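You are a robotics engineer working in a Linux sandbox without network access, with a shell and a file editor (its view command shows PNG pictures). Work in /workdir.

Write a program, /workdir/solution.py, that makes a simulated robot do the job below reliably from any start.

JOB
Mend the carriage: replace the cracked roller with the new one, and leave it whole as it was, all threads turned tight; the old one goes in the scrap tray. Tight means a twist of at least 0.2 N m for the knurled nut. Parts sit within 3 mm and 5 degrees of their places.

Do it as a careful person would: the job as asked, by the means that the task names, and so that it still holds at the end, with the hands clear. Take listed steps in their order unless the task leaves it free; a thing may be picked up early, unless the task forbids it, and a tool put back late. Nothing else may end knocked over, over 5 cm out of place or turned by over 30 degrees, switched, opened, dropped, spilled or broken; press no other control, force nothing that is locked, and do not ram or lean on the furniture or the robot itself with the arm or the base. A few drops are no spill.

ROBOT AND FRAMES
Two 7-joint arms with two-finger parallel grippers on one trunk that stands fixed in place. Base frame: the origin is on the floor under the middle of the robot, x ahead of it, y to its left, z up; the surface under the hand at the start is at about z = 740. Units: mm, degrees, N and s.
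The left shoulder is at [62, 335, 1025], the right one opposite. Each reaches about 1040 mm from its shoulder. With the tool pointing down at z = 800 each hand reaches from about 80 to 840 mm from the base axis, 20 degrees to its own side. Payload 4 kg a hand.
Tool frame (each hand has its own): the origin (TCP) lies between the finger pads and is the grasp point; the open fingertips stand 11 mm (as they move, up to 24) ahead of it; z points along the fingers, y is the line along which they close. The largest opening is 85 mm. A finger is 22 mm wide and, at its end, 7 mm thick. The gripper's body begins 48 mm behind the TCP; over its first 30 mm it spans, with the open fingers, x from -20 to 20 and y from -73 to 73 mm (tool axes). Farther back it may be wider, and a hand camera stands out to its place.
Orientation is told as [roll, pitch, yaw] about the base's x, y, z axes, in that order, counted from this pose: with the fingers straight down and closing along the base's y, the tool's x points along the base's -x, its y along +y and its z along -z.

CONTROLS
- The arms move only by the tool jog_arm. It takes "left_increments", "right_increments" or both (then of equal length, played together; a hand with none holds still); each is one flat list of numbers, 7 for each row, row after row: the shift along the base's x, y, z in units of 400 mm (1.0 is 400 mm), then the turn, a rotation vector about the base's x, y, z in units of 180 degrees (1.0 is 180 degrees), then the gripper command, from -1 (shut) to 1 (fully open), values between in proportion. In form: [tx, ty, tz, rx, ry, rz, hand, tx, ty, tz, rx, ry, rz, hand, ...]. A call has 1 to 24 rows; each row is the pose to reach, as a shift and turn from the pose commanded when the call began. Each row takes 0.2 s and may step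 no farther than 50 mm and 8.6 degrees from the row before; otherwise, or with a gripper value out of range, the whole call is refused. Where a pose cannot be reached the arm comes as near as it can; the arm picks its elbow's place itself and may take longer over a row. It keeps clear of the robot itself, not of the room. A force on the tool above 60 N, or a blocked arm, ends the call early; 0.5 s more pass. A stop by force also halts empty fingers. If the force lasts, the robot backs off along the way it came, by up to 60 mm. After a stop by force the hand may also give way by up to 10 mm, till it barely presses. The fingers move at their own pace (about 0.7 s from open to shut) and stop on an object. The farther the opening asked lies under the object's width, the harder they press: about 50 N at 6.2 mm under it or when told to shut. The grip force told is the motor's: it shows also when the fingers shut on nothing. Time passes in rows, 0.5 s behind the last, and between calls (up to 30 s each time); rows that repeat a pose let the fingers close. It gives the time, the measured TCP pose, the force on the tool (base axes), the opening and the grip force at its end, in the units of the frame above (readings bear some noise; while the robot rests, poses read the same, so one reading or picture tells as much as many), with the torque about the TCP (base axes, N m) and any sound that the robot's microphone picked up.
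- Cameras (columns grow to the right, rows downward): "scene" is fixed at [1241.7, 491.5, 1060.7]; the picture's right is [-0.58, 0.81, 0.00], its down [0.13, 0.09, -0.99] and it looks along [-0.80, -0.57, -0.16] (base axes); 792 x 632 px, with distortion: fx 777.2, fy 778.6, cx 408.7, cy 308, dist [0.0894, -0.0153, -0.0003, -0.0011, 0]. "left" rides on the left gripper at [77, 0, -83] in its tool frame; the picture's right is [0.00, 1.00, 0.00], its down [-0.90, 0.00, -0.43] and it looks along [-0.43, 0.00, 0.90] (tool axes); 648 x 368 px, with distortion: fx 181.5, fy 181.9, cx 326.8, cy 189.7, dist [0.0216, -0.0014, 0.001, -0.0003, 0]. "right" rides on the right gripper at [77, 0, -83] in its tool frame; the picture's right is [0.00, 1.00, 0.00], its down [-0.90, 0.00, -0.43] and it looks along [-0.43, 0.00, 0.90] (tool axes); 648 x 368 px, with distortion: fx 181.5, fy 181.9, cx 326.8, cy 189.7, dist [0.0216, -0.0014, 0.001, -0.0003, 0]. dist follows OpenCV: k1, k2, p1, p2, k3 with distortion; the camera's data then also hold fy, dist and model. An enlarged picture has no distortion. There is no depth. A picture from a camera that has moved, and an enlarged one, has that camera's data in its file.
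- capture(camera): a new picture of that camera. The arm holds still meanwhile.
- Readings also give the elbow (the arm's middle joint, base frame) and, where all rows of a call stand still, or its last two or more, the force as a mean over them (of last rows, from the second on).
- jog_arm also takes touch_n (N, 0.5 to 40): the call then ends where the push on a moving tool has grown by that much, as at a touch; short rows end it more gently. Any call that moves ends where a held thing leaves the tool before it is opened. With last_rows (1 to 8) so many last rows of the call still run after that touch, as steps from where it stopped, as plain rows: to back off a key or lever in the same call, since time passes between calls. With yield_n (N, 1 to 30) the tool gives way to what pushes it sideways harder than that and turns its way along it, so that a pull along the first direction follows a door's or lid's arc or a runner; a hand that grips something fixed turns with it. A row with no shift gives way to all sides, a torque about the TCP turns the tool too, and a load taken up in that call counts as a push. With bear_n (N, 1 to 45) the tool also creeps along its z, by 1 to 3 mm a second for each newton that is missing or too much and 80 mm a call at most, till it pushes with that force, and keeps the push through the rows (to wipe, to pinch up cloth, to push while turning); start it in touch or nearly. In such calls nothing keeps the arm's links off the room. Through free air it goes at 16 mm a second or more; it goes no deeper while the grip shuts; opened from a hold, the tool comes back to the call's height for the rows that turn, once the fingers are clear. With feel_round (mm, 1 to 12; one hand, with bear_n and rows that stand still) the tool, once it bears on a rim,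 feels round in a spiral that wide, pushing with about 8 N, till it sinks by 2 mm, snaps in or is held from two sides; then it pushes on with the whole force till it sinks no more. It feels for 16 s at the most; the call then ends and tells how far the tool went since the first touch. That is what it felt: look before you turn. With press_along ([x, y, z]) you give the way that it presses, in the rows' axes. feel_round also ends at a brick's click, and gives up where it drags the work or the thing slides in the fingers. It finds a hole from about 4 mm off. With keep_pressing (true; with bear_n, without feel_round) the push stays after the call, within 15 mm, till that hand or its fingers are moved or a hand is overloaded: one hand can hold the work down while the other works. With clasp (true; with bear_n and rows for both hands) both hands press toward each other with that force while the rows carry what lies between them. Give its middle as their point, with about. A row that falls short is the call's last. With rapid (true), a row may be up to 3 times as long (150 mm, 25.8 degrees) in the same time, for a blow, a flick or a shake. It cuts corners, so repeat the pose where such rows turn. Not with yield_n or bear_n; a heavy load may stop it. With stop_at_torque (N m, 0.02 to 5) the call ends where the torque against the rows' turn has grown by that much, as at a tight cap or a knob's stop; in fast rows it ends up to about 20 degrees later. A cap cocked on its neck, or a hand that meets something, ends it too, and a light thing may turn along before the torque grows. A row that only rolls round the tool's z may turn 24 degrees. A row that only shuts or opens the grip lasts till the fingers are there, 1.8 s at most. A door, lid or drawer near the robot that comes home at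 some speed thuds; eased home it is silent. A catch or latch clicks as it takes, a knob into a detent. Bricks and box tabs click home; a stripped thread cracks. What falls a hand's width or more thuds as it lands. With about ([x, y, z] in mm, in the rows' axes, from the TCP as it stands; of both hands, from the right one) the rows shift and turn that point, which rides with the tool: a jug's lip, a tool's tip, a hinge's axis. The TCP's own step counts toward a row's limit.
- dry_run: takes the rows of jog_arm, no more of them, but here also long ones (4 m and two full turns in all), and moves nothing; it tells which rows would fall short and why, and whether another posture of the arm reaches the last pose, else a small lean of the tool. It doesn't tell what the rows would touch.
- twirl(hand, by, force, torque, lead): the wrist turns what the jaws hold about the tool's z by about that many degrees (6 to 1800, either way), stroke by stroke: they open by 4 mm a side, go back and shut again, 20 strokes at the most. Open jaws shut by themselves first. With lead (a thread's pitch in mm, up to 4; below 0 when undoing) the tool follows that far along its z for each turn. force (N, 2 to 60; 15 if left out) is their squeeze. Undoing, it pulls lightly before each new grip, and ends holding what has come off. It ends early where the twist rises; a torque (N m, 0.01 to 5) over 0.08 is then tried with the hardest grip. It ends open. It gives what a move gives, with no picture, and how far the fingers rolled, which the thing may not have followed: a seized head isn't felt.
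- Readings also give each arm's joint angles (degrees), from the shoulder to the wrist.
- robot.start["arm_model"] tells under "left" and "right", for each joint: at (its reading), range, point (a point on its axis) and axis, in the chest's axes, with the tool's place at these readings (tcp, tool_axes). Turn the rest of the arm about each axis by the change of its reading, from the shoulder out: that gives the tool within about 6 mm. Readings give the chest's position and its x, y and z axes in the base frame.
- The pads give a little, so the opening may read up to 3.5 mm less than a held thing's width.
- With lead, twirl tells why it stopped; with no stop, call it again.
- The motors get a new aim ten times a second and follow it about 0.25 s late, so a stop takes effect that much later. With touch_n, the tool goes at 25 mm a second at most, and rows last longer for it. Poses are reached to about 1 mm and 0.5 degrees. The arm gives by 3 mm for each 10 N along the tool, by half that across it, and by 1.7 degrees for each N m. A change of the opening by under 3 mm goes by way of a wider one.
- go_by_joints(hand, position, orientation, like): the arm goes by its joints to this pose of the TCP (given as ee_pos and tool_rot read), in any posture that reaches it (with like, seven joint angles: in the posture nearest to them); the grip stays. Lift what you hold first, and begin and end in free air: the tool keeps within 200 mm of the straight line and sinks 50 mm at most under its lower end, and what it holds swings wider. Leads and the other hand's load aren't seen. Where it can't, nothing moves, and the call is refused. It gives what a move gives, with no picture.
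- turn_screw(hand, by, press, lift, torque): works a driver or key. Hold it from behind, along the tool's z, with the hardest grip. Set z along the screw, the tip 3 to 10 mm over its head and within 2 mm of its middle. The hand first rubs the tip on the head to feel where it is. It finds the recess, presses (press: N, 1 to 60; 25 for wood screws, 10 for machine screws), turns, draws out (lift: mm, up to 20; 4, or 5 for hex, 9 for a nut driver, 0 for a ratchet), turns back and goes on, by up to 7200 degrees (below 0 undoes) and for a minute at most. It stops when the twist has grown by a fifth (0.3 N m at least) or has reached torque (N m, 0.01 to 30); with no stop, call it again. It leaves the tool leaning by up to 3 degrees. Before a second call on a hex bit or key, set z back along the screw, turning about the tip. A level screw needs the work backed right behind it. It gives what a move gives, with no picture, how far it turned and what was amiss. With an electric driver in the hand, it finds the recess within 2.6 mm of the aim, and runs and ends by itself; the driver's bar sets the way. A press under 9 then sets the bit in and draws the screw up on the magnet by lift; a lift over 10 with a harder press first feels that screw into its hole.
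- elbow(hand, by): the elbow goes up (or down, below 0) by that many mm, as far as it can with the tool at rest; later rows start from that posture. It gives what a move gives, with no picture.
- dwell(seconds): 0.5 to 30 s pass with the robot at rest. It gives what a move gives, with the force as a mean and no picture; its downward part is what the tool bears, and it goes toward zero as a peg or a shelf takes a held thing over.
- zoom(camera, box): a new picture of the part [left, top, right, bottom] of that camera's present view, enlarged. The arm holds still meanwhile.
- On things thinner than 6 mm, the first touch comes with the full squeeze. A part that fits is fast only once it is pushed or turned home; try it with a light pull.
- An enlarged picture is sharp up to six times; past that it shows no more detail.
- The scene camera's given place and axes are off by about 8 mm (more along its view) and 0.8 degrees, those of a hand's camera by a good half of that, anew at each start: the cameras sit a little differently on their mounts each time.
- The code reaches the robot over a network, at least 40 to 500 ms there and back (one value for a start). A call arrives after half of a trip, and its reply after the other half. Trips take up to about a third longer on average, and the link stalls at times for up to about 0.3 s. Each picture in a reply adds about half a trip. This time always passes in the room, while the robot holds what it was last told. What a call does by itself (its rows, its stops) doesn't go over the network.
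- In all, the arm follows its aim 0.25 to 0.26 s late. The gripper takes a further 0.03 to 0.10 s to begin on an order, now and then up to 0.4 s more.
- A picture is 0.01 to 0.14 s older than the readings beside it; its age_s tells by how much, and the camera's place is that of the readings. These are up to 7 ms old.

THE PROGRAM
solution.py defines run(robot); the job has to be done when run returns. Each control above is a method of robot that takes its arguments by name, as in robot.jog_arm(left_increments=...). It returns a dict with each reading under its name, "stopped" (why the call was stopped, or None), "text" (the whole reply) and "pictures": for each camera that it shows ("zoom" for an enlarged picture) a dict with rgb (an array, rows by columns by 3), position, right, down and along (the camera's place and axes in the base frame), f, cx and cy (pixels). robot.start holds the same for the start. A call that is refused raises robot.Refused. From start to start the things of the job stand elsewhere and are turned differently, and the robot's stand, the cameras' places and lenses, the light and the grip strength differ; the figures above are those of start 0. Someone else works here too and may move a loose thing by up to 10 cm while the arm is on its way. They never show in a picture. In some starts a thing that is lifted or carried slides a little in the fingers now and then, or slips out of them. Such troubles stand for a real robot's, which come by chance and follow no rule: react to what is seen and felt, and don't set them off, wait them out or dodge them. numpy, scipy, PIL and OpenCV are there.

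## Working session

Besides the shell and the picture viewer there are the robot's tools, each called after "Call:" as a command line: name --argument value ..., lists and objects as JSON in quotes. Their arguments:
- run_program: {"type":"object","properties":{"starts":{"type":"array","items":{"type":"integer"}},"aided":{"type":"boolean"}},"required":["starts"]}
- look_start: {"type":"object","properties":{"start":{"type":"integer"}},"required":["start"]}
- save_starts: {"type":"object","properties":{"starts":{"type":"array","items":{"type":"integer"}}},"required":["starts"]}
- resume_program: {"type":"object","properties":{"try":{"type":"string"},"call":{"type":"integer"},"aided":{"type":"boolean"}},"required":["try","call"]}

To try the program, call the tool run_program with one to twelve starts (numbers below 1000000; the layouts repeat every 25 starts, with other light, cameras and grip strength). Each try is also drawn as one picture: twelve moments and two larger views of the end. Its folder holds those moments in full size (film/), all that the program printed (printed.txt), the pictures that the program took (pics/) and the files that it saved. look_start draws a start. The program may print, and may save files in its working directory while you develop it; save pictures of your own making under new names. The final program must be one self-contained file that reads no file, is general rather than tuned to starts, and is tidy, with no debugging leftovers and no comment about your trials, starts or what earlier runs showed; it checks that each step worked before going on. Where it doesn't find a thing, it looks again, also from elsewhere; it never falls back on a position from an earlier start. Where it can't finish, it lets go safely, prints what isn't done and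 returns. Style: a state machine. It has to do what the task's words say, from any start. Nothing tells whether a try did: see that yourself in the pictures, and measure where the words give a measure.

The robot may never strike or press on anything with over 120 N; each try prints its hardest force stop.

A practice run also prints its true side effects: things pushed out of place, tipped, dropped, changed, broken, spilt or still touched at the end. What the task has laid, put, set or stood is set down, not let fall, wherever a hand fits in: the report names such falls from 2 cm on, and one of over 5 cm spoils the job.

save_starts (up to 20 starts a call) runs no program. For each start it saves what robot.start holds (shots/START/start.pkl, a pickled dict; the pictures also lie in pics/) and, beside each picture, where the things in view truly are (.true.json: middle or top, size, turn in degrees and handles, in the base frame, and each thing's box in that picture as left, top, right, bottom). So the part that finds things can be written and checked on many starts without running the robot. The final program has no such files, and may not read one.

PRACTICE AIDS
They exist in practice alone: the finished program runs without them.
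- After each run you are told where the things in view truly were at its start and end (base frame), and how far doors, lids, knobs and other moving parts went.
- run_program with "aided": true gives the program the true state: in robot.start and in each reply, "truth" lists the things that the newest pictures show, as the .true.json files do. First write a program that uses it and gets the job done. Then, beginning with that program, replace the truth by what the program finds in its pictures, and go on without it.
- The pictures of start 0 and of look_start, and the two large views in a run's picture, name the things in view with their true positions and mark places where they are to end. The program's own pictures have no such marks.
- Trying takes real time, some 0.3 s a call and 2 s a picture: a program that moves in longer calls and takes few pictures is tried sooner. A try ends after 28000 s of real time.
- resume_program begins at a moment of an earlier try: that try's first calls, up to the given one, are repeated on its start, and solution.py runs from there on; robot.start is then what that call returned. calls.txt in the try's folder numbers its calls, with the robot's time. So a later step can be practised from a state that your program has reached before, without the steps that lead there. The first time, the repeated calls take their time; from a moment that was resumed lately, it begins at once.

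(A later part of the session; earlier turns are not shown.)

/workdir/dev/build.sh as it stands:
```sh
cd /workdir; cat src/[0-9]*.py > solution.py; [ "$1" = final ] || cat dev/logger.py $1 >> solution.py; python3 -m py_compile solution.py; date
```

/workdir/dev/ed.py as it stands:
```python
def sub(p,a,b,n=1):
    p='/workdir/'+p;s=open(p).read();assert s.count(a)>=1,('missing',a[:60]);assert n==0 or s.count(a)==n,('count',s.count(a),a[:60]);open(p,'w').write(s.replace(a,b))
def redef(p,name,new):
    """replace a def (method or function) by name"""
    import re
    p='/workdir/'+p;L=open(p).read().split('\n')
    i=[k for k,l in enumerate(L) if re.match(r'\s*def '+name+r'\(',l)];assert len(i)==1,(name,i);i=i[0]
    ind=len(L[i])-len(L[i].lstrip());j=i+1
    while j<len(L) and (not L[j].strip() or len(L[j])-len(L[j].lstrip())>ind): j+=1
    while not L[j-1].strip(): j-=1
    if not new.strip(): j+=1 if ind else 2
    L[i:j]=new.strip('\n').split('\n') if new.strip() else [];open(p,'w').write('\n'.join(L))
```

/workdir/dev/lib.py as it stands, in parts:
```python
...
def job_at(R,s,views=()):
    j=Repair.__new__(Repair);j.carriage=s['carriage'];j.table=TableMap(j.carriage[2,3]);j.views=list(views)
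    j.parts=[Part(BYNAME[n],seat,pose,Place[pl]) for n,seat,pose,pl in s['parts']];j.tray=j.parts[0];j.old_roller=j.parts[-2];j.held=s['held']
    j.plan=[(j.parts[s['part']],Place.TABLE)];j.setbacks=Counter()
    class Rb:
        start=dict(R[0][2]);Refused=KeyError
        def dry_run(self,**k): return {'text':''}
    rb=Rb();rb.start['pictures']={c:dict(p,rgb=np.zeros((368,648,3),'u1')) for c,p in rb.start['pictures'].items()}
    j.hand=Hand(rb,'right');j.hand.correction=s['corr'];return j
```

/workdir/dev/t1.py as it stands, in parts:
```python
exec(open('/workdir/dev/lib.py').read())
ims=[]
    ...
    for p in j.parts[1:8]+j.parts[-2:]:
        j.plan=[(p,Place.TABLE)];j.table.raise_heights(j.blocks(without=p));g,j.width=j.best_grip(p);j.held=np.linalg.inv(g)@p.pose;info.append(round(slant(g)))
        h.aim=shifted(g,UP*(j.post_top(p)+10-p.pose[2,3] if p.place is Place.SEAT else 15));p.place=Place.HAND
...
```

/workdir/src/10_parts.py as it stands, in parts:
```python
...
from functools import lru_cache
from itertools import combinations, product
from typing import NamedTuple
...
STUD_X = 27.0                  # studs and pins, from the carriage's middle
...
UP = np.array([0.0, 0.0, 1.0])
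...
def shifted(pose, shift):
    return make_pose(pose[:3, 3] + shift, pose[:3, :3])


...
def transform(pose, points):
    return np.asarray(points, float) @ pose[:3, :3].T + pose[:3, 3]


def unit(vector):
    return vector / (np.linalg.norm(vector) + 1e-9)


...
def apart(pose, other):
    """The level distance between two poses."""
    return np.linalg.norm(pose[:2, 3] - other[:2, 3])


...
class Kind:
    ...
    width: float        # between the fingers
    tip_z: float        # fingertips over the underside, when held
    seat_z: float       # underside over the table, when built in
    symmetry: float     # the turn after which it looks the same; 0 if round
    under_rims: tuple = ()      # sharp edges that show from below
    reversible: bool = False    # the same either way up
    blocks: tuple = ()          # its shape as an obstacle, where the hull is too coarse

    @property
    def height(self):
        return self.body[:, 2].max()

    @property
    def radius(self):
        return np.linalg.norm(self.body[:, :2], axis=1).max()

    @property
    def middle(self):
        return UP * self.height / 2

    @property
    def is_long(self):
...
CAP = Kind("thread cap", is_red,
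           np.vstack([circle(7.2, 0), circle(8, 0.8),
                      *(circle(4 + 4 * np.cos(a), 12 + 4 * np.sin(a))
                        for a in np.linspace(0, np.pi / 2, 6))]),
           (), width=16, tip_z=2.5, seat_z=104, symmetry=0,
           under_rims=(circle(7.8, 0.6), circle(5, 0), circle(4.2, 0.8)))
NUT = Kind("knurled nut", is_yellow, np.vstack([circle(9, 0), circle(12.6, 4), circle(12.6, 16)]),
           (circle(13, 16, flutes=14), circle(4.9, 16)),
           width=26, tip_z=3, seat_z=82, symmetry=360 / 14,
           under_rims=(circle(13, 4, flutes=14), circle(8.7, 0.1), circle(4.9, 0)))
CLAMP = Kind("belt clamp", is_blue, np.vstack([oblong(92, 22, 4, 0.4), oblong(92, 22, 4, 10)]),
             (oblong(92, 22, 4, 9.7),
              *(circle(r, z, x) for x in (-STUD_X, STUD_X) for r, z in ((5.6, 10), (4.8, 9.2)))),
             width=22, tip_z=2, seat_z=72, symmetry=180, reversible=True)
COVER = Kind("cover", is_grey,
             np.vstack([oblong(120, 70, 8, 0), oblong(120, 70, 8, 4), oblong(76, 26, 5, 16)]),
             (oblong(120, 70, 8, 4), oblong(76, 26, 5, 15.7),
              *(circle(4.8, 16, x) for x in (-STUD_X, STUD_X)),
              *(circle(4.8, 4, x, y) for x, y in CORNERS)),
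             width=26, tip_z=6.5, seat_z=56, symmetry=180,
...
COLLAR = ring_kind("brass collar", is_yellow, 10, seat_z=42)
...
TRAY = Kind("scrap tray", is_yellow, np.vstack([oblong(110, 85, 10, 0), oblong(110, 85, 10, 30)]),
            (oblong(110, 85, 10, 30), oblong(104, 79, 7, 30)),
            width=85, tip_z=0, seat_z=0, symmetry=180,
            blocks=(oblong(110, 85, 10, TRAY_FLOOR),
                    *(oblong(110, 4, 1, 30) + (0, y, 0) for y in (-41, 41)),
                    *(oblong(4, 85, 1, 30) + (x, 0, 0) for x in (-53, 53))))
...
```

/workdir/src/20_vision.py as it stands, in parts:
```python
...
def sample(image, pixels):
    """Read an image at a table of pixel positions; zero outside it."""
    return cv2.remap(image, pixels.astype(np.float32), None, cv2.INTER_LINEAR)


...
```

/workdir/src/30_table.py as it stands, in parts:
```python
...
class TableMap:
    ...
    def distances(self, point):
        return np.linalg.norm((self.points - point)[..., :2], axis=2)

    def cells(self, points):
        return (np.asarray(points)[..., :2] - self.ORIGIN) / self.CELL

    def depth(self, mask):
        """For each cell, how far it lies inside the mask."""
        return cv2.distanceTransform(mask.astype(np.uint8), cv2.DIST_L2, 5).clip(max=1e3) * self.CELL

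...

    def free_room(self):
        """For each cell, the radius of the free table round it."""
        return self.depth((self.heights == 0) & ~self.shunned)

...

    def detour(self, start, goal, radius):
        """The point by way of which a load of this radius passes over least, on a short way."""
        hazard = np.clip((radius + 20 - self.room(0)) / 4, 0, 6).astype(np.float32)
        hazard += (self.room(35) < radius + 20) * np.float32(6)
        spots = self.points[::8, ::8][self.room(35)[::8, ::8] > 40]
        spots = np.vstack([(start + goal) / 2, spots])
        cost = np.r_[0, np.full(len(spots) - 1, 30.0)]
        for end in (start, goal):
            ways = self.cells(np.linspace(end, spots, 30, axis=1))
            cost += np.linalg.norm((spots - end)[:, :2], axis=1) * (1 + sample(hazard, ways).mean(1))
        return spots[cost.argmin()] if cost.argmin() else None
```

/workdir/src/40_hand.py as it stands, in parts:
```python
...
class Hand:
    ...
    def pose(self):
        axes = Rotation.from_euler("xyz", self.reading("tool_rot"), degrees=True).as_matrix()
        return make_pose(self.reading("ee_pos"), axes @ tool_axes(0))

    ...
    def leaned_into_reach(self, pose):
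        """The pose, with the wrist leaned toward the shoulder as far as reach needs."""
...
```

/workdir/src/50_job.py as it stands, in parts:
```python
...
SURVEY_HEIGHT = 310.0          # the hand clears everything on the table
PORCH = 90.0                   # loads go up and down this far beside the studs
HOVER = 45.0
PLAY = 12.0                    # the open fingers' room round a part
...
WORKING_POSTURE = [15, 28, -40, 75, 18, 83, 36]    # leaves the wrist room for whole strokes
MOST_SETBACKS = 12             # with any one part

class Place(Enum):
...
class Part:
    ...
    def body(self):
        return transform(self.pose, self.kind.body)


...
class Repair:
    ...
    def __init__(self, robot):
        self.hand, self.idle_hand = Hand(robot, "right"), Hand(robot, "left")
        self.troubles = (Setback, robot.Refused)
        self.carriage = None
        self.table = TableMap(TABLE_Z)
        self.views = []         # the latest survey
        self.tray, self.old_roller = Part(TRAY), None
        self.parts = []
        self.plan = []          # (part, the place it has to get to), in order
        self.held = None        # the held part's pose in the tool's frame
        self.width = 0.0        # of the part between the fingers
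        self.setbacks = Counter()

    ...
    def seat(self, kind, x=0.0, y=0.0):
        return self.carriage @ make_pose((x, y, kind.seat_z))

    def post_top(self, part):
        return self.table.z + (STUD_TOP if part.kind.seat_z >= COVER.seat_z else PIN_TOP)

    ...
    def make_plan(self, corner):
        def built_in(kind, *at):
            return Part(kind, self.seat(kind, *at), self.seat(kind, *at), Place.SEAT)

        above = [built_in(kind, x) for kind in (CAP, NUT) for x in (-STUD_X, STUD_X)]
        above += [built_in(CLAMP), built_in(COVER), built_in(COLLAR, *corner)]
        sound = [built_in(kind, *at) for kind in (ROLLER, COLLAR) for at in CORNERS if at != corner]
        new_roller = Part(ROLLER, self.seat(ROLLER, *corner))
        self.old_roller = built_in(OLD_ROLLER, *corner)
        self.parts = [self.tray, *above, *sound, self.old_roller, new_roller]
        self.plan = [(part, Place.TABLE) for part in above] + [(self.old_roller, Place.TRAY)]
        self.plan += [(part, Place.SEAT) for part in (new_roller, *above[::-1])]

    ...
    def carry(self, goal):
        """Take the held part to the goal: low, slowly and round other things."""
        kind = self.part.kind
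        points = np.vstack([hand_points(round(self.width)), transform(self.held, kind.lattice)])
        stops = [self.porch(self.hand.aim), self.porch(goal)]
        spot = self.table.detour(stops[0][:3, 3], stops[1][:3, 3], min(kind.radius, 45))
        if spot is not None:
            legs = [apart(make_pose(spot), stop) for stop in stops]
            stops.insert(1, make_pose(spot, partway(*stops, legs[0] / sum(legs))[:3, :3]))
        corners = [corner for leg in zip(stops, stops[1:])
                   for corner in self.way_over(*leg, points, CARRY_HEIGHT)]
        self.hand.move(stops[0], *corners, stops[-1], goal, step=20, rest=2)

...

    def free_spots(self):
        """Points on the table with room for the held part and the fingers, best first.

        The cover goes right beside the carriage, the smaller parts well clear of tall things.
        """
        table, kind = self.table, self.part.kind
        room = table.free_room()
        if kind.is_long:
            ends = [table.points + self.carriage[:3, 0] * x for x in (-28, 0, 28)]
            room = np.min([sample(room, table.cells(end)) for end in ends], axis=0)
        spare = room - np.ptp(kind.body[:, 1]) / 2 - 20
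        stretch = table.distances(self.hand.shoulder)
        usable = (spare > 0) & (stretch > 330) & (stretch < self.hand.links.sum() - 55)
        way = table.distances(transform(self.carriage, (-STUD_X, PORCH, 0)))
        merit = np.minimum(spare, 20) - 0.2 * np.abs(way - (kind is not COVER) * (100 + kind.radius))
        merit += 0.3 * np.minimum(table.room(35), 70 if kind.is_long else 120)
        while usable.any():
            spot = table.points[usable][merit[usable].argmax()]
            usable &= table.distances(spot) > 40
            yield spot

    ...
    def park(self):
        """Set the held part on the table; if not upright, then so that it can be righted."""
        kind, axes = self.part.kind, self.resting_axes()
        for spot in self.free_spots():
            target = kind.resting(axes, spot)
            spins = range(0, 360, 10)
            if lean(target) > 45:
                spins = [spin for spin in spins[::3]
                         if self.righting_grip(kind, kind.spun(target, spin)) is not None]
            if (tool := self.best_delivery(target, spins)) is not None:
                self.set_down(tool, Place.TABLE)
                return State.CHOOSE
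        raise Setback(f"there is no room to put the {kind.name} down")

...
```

```bash
cd /workdir && cat > /tmp/e.py <<'EOF'
exec(open('dev/ed.py').read())
sub('src/30_table.py','''


    def detour''','''
    def detour''')
redef('src/30_table.py','detour','''
    def detour(self, start, goal, radius, allowed):
        """The point by way of which a load of this radius passes over least, or None."""
        hazard = np.float32(1 + (self.room(0) < radius + 10) + 4 * (self.room(35) < radius + 20))
        spots = self.points[::6, ::6][(allowed & (self.room(35) > 40))[::6, ::6]]
        spots = np.vstack([(start + goal) / 2, spots])
        cost = np.r_[0, np.full(len(spots) - 1, 30.0)]
        for end in (start, goal):
            ways = self.cells(np.linspace(end, spots, 30, axis=1))
            cost += np.linalg.norm((spots - end)[:, :2], axis=1) * sample(hazard, ways).mean(1)
        return spots[cost.argmin()] if cost.argmin() else None
''')
redef('src/30_table.py','free_room','''
    def free_room(self, reserved):
        """For each cell, the radius of the free table round it, outside the reserved bodies."""
        taken = np.any([self.heights > 0, self.shunned, *map(self.footprint, reserved)], axis=0)
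        return self.depth(~taken)
''')
sub('src/50_job.py','''        spot = self.table.detour(stops[0][:3, 3], stops[1][:3, 3], min(kind.radius, 45))
''','''        within_reach = self.table.distances(self.hand.shoulder) < self.hand.links.sum() + 20
        spot = self.table.detour(stops[0][:3, 3], stops[1][:3, 3], kind.breadth / 2, within_reach)
''')
sub('src/10_parts.py','''    @property
    def radius(self):''','''    @property
    def breadth(self):
        return np.ptp(self.body[:, 1])

    @property
    def radius(self):''')
redef('src/50_job.py','free_spots','''
    def free_spots(self, part):
        """Points on the table with room for the part and the fingers, best first.

        What comes off first goes farthest, so that little has to be carried over it.
        """
        table, kind = self.table, part.kind
        reserved = []
        if part is not self.cover and (self.cover, Place.TABLE) in self.plan:
            reserved = [self.cover.body - self.cover.pose[:3, 3] + spot
                        for spot in islice(self.free_spots(self.cover), 1)]
        room = table.free_room(reserved)
        if kind.is_long:
            ends = [table.points + self.carriage[:3, 0] * x for x in (-28, 0, 28)]
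            room = np.min([sample(room, table.cells(end)) for end in ends], axis=0)
        spare = room - kind.breadth / 2 - 20
        stretch = table.distances(self.hand.shoulder)
        usable = (spare > 0) & (stretch > 330) & (stretch < self.hand.links.sum() - 55)
        way = table.distances(part.seat[:3, 3] + self.way_out(part))
        merit = np.minimum(spare, 20) - 0.2 * np.abs(way - PARKING_DISTANCE.get(kind, 0))
        merit += 0.3 * np.minimum(table.room(35), 70 if kind.is_long else 120)
        while usable.any():
            spot = table.points[usable][merit[usable].argmax()]
            usable &= table.distances(spot) > 40
            yield spot
''')
sub('src/50_job.py','for spot in self.free_spots():','for spot in self.free_spots(self.part):')
redef('src/50_job.py','porch','''
    def way_out(self, part):
        """The level way from over a part's post to beside the carriage."""
        x, y, _ = transform(np.linalg.inv(self.carriage), part.seat[:3, 3])
        way = (0, 90, 0) if abs(y) < 1 else 70 * unit(np.array([x - STUD_X * np.sign(x), y, 0]))
        return self.carriage[:3, :3] @ way

    def porch(self, pose):
        """A pose over the held part's post, moved to beside the carriage; else the same."""
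        part, load = self.part, pose @ self.held
        if apart(load, part.seat) > 5 or load[2, 3] < self.post_top(part) + 3:
            return pose
        return self.hand.leaned_into_reach(shifted(pose, self.way_out(part) + UP * 8))
''')
sub('src/50_job.py','''PORCH = 90.0                   # loads go up and down this far beside the studs
''','')
sub('src/50_job.py','''MOST_SETBACKS =''','''PARKING_DISTANCE = {CAP: 150.0, NUT: 130.0, CLAMP: 60.0}
MOST_SETBACKS =''')
sub('src/50_job.py','''        self.tray, self.old_roller = Part(TRAY), None''','''        self.tray, self.cover, self.old_roller = Part(TRAY), None, None''')
sub('src/50_job.py','''        above += [built_in(CLAMP), built_in(COVER), built_in(COLLAR, *corner)]''','''        self.cover = built_in(COVER)
        above += [built_in(CLAMP), self.cover, built_in(COLLAR, *corner)]''')
sub('src/10_parts.py','combinations, product','combinations, islice, product')
sub('dev/lib.py','j.tray=j.parts[0];','j.tray=j.parts[0];j.cover=next(p for p in j.parts if p.kind is COVER);')
sub('dev/t1.py','j.plan=[(p,Place.TABLE)];','j.plan=[(p,Place.TABLE)]+[(j.cover,Place.TABLE)]*(j.cover.place is Place.SEAT);')
EOF
python3 /tmp/e.py && python3 dev/t1.py
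```

```text
0 [0, 0, 0, 0, 0, 0, 0, 0, 18] zmax [157, 157, 157, 157, 157, 161, 108, 107, 70] len [343, 331, 290, 316, 441, 211, 298, 393, 453] 3s
1 [0, 0, 0, 0, 0, 0, 4, 0, 26] zmax [157, 157, 157, 157, 157, 161, 108, 107, 90] len [330, 333, 362, 466, 410, 220, 453, 389, 532] 3s
2 [0, 0, 0, 0, 0, 0, 0, 0, 18] zmax [157, 157, 157, 157, 159, 161, 108, 107, 69] len [363, 341, 407, 395, 548, 210, 311, 378, 484] 3s
3 [0, 0, 0, 0, 0, 0, 0, 0, 0] zmax [157, 157, 157, 157, 157, 161, 108, 107, 113] len [331, 340, 329, 399, 394, 211, 328, 484, 352] 3s
4 [0, 0, 0, 0, 0, 0, 0, 0, 0] zmax [157, 157, 157, 157, 157, 161, 108, 107, 113] len [331, 331, 311, 300, 314, 204, 317, 472, 401] 3s
5 [0, 0, 0, 0, 0, 0, 0, 0, 0] zmax [157, 157, 157, 157, 157, 161, 108, 107, 113] len [376, 336, 336, 658, 622, 296, 188, 429, 253] 3s
6 [0, 0, 0, 0, 0, 0, 0, 0, 18] zmax [157, 157, 157, 157, 157, 161, 108, 107, 70] len [331, 331, 311, 322, 393, 209, 304, 506, 354] 3s
7 [0, 0, 0, 0, 0, 0, 0, 0, 0] zmax [157, 157, 157, 157, 157, 161, 108, 107, 113] len [331, 323, 316, 309, 362, 223, 248, 564, 386] 3s
8 [0, 0, 0, 0, 0, 0, 0, 0, 0] zmax [157, 157, 157, 157, 157, 161, 108, 107, 113] len [331, 337, 347, 329, 327, 212, 319, 642, 415] 3s
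9 [0, 0, 0, 0, 0, 0, 4, 0, 42] zmax [157, 157, 157, 157, 157, 161, 108, 107, 69] len [331, 344, 311, 396, 753, 222, 395, 490, 600] 3s
10 [0, 0, 0, 0, 0, 0, 0, 0, 0] zmax [157, 157, 157, 157, 157, 161, 108, 107, 113] len [331, 331, 311, 301, 316, 205, 312, 447, 530] 3s
11 [0, 0, 0, 0, 0, 0, 0, 0, 26] zmax [157, 157, 157, 157, 157, 161, 108, 107, 70] len [331, 331, 342, 325, 387, 210, 304, 413, 565] 3s
```

View /tmp/a.png

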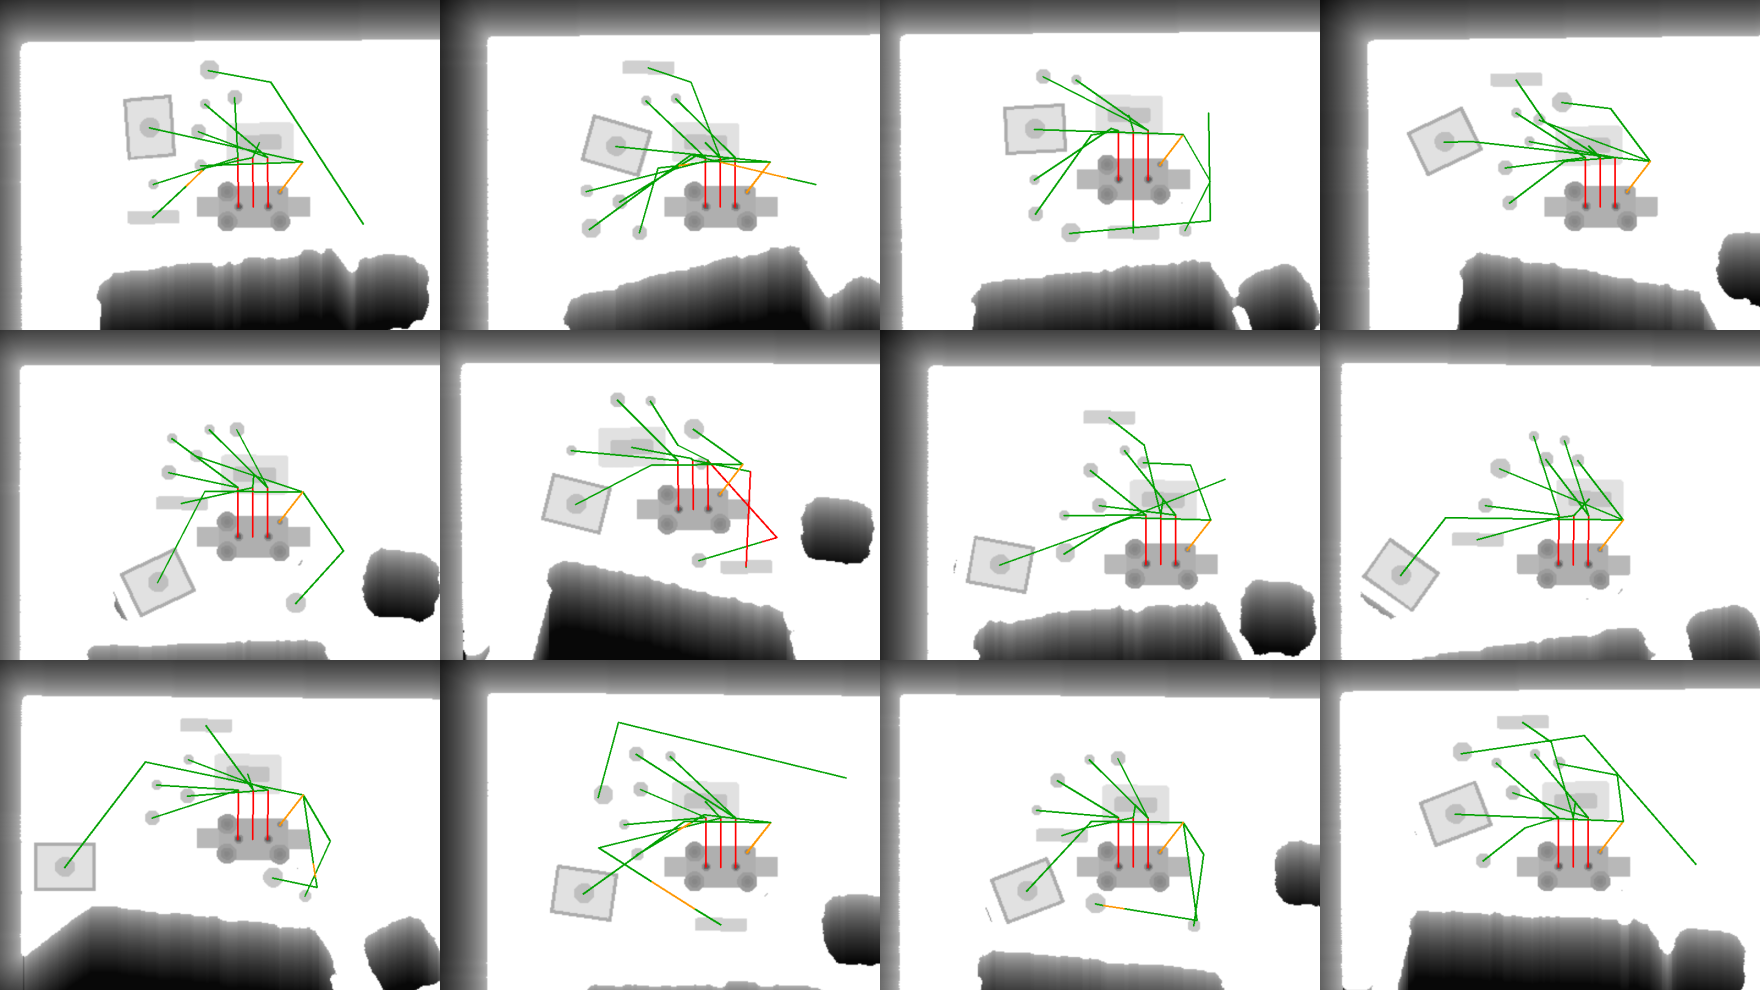

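```bash
cd /workdir && cat > /tmp/e.py <<'EOF'
exec(open('dev/ed.py').read())
sub('src/50_job.py','''        merit += 0.3 * np.minimum(table.room(35), 70 if kind.is_long else 120)
''','''        merit += 0.3 * np.minimum(table.room(35), 70 if kind.is_long else 110)
        x, y, _ = np.moveaxis(transform(np.linalg.inv(self.carriage), table.points), 2, 0)
        merit -= 40 * ((y < 0) & (x > -150))    # behind the carriage
''')
EOF
python3 /tmp/e.py && python3 dev/t1.py
```

```text
0 [0, 0, 0, 0, 0, 0, 0, 0, 18] zmax [157, 157, 157, 157, 157, 161, 108, 107, 70] len [334, 331, 288, 319, 368, 208, 300, 393, 529] 3s
1 [0, 0, 0, 0, 0, 0, 4, 0, 26] zmax [157, 157, 157, 157, 157, 161, 108, 107, 90] len [331, 328, 352, 424, 436, 220, 365, 389, 507] 3s
2 [0, 0, 0, 0, 0, 0, 0, 0, 18] zmax [157, 157, 157, 157, 157, 161, 108, 107, 69] len [355, 341, 402, 395, 454, 210, 320, 378, 436] 3s
3 [0, 0, 0, 0, 0, 0, 0, 0, 0] zmax [157, 157, 157, 157, 157, 161, 108, 107, 113] len [331, 342, 331, 400, 418, 211, 410, 484, 352] 3s
4 [0, 0, 0, 0, 0, 0, 0, 0, 0] zmax [157, 157, 157, 157, 157, 161, 108, 107, 113] len [331, 331, 311, 324, 361, 211, 310, 472, 401] 3s
5 [0, 0, 0, 0, 0, 0, 0, 0, 0] zmax [157, 157, 157, 157, 157, 161, 108, 107, 113] len [376, 336, 336, 439, 489, 296, 188, 429, 253] 3s
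6 [0, 0, 0, 0, 0, 0, 0, 0, 18] zmax [157, 157, 157, 157, 157, 161, 108, 107, 70] len [331, 331, 311, 371, 389, 208, 321, 506, 354] 3s
7 [0, 0, 0, 0, 0, 0, 0, 0, 0] zmax [157, 157, 157, 157, 157, 161, 108, 107, 113] len [331, 323, 311, 309, 370, 223, 291, 569, 386] 3s
8 [0, 0, 0, 0, 0, 0, 0, 0, 0] zmax [157, 157, 157, 157, 157, 161, 108, 107, 113] len [331, 333, 338, 329, 346, 212, 427, 642, 447] 3s
9 [0, 0, 0, 0, 0, 0, 4, 0, 42] zmax [157, 157, 157, 157, 157, 161, 108, 107, 69] len [331, 343, 311, 393, 362, 222, 419, 490, 534] 3s
10 [0, 0, 0, 0, 0, 0, 0, 0, 0] zmax [157, 157, 157, 157, 157, 161, 108, 107, 113] len [331, 331, 311, 306, 302, 220, 288, 447, 615] 3s
11 [0, 0, 0, 0, 0, 0, 0, 0, 26] zmax [157, 157, 157, 157, 157, 161, 108, 107, 70] len [331, 331, 342, 325, 387, 210, 304, 413, 565] 3s
```

View /tmp/a.png

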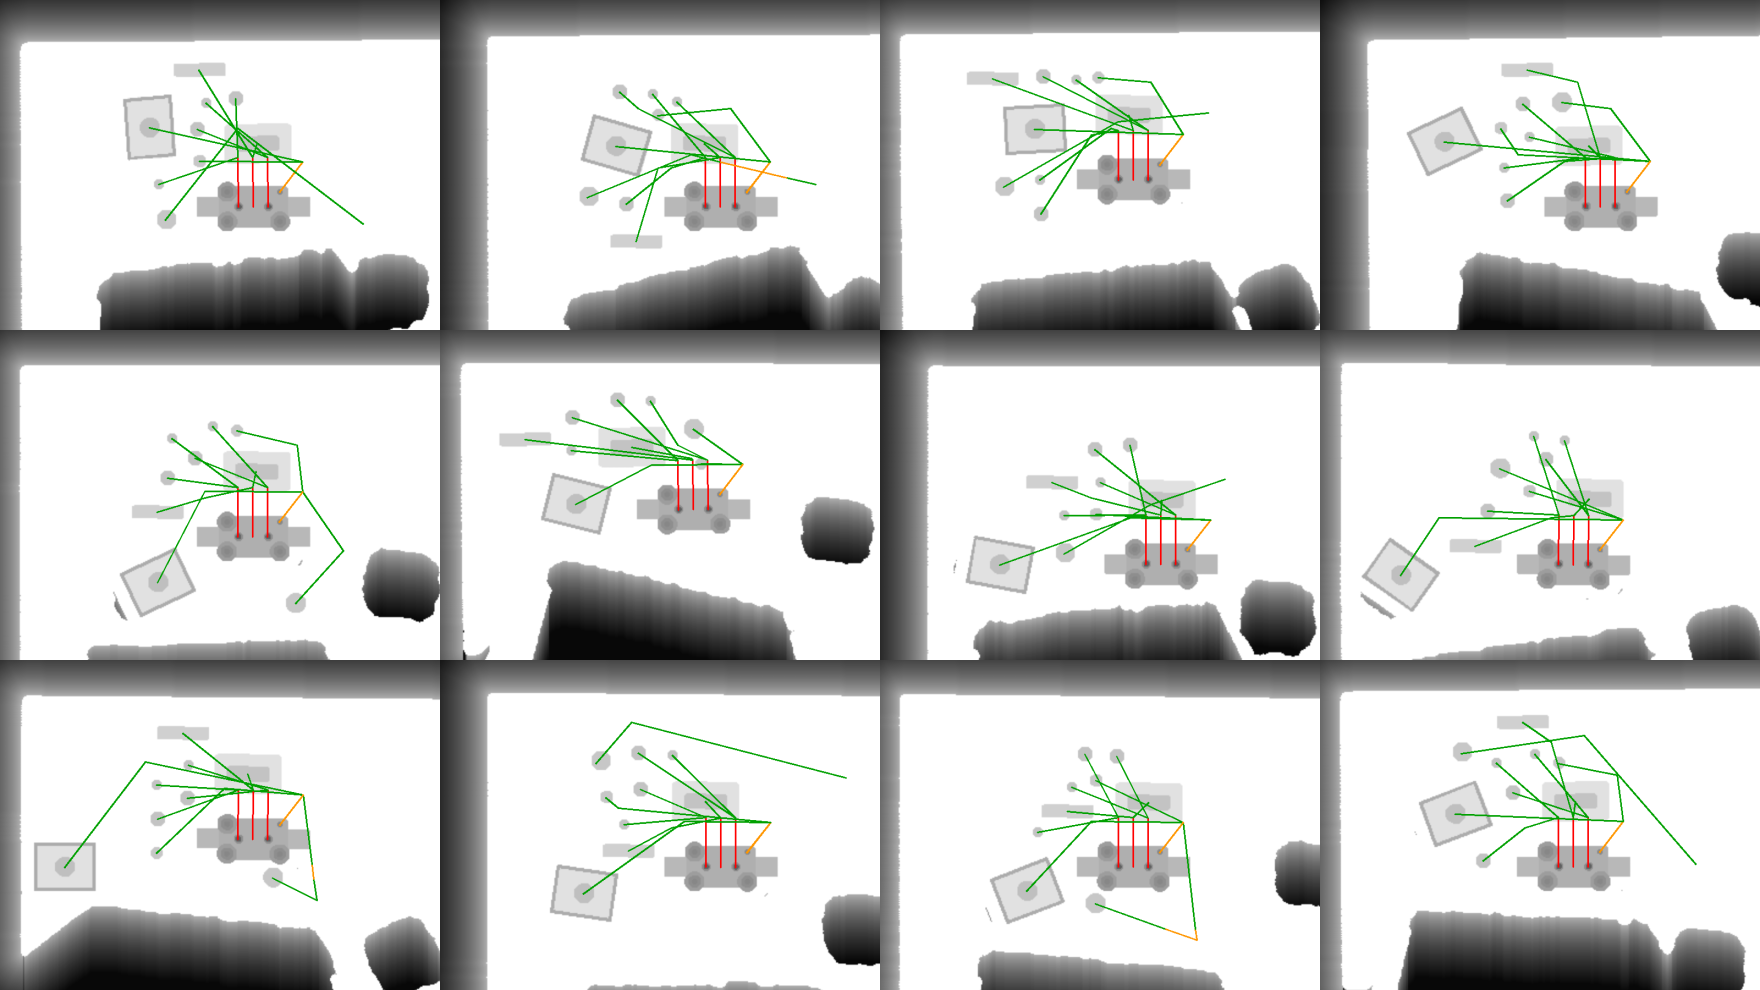

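```bash
cd /workdir && python3 dev/names.py | tail -20; sh dev/build.sh
```

```text
unused globals ['run']
unknown attrs ['Refused', 'dry_run', 'elbow', 'fun', 'integers', 'jog_arm', 'start', 'value', 'x', 'zoom']
unused methods [] unread attrs set()
long lines [431, 450, 603, 1109, 1122, 1163, 1199, 1248, 1282, 1286, 1324, 1549, 1661]
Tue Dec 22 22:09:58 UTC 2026
```

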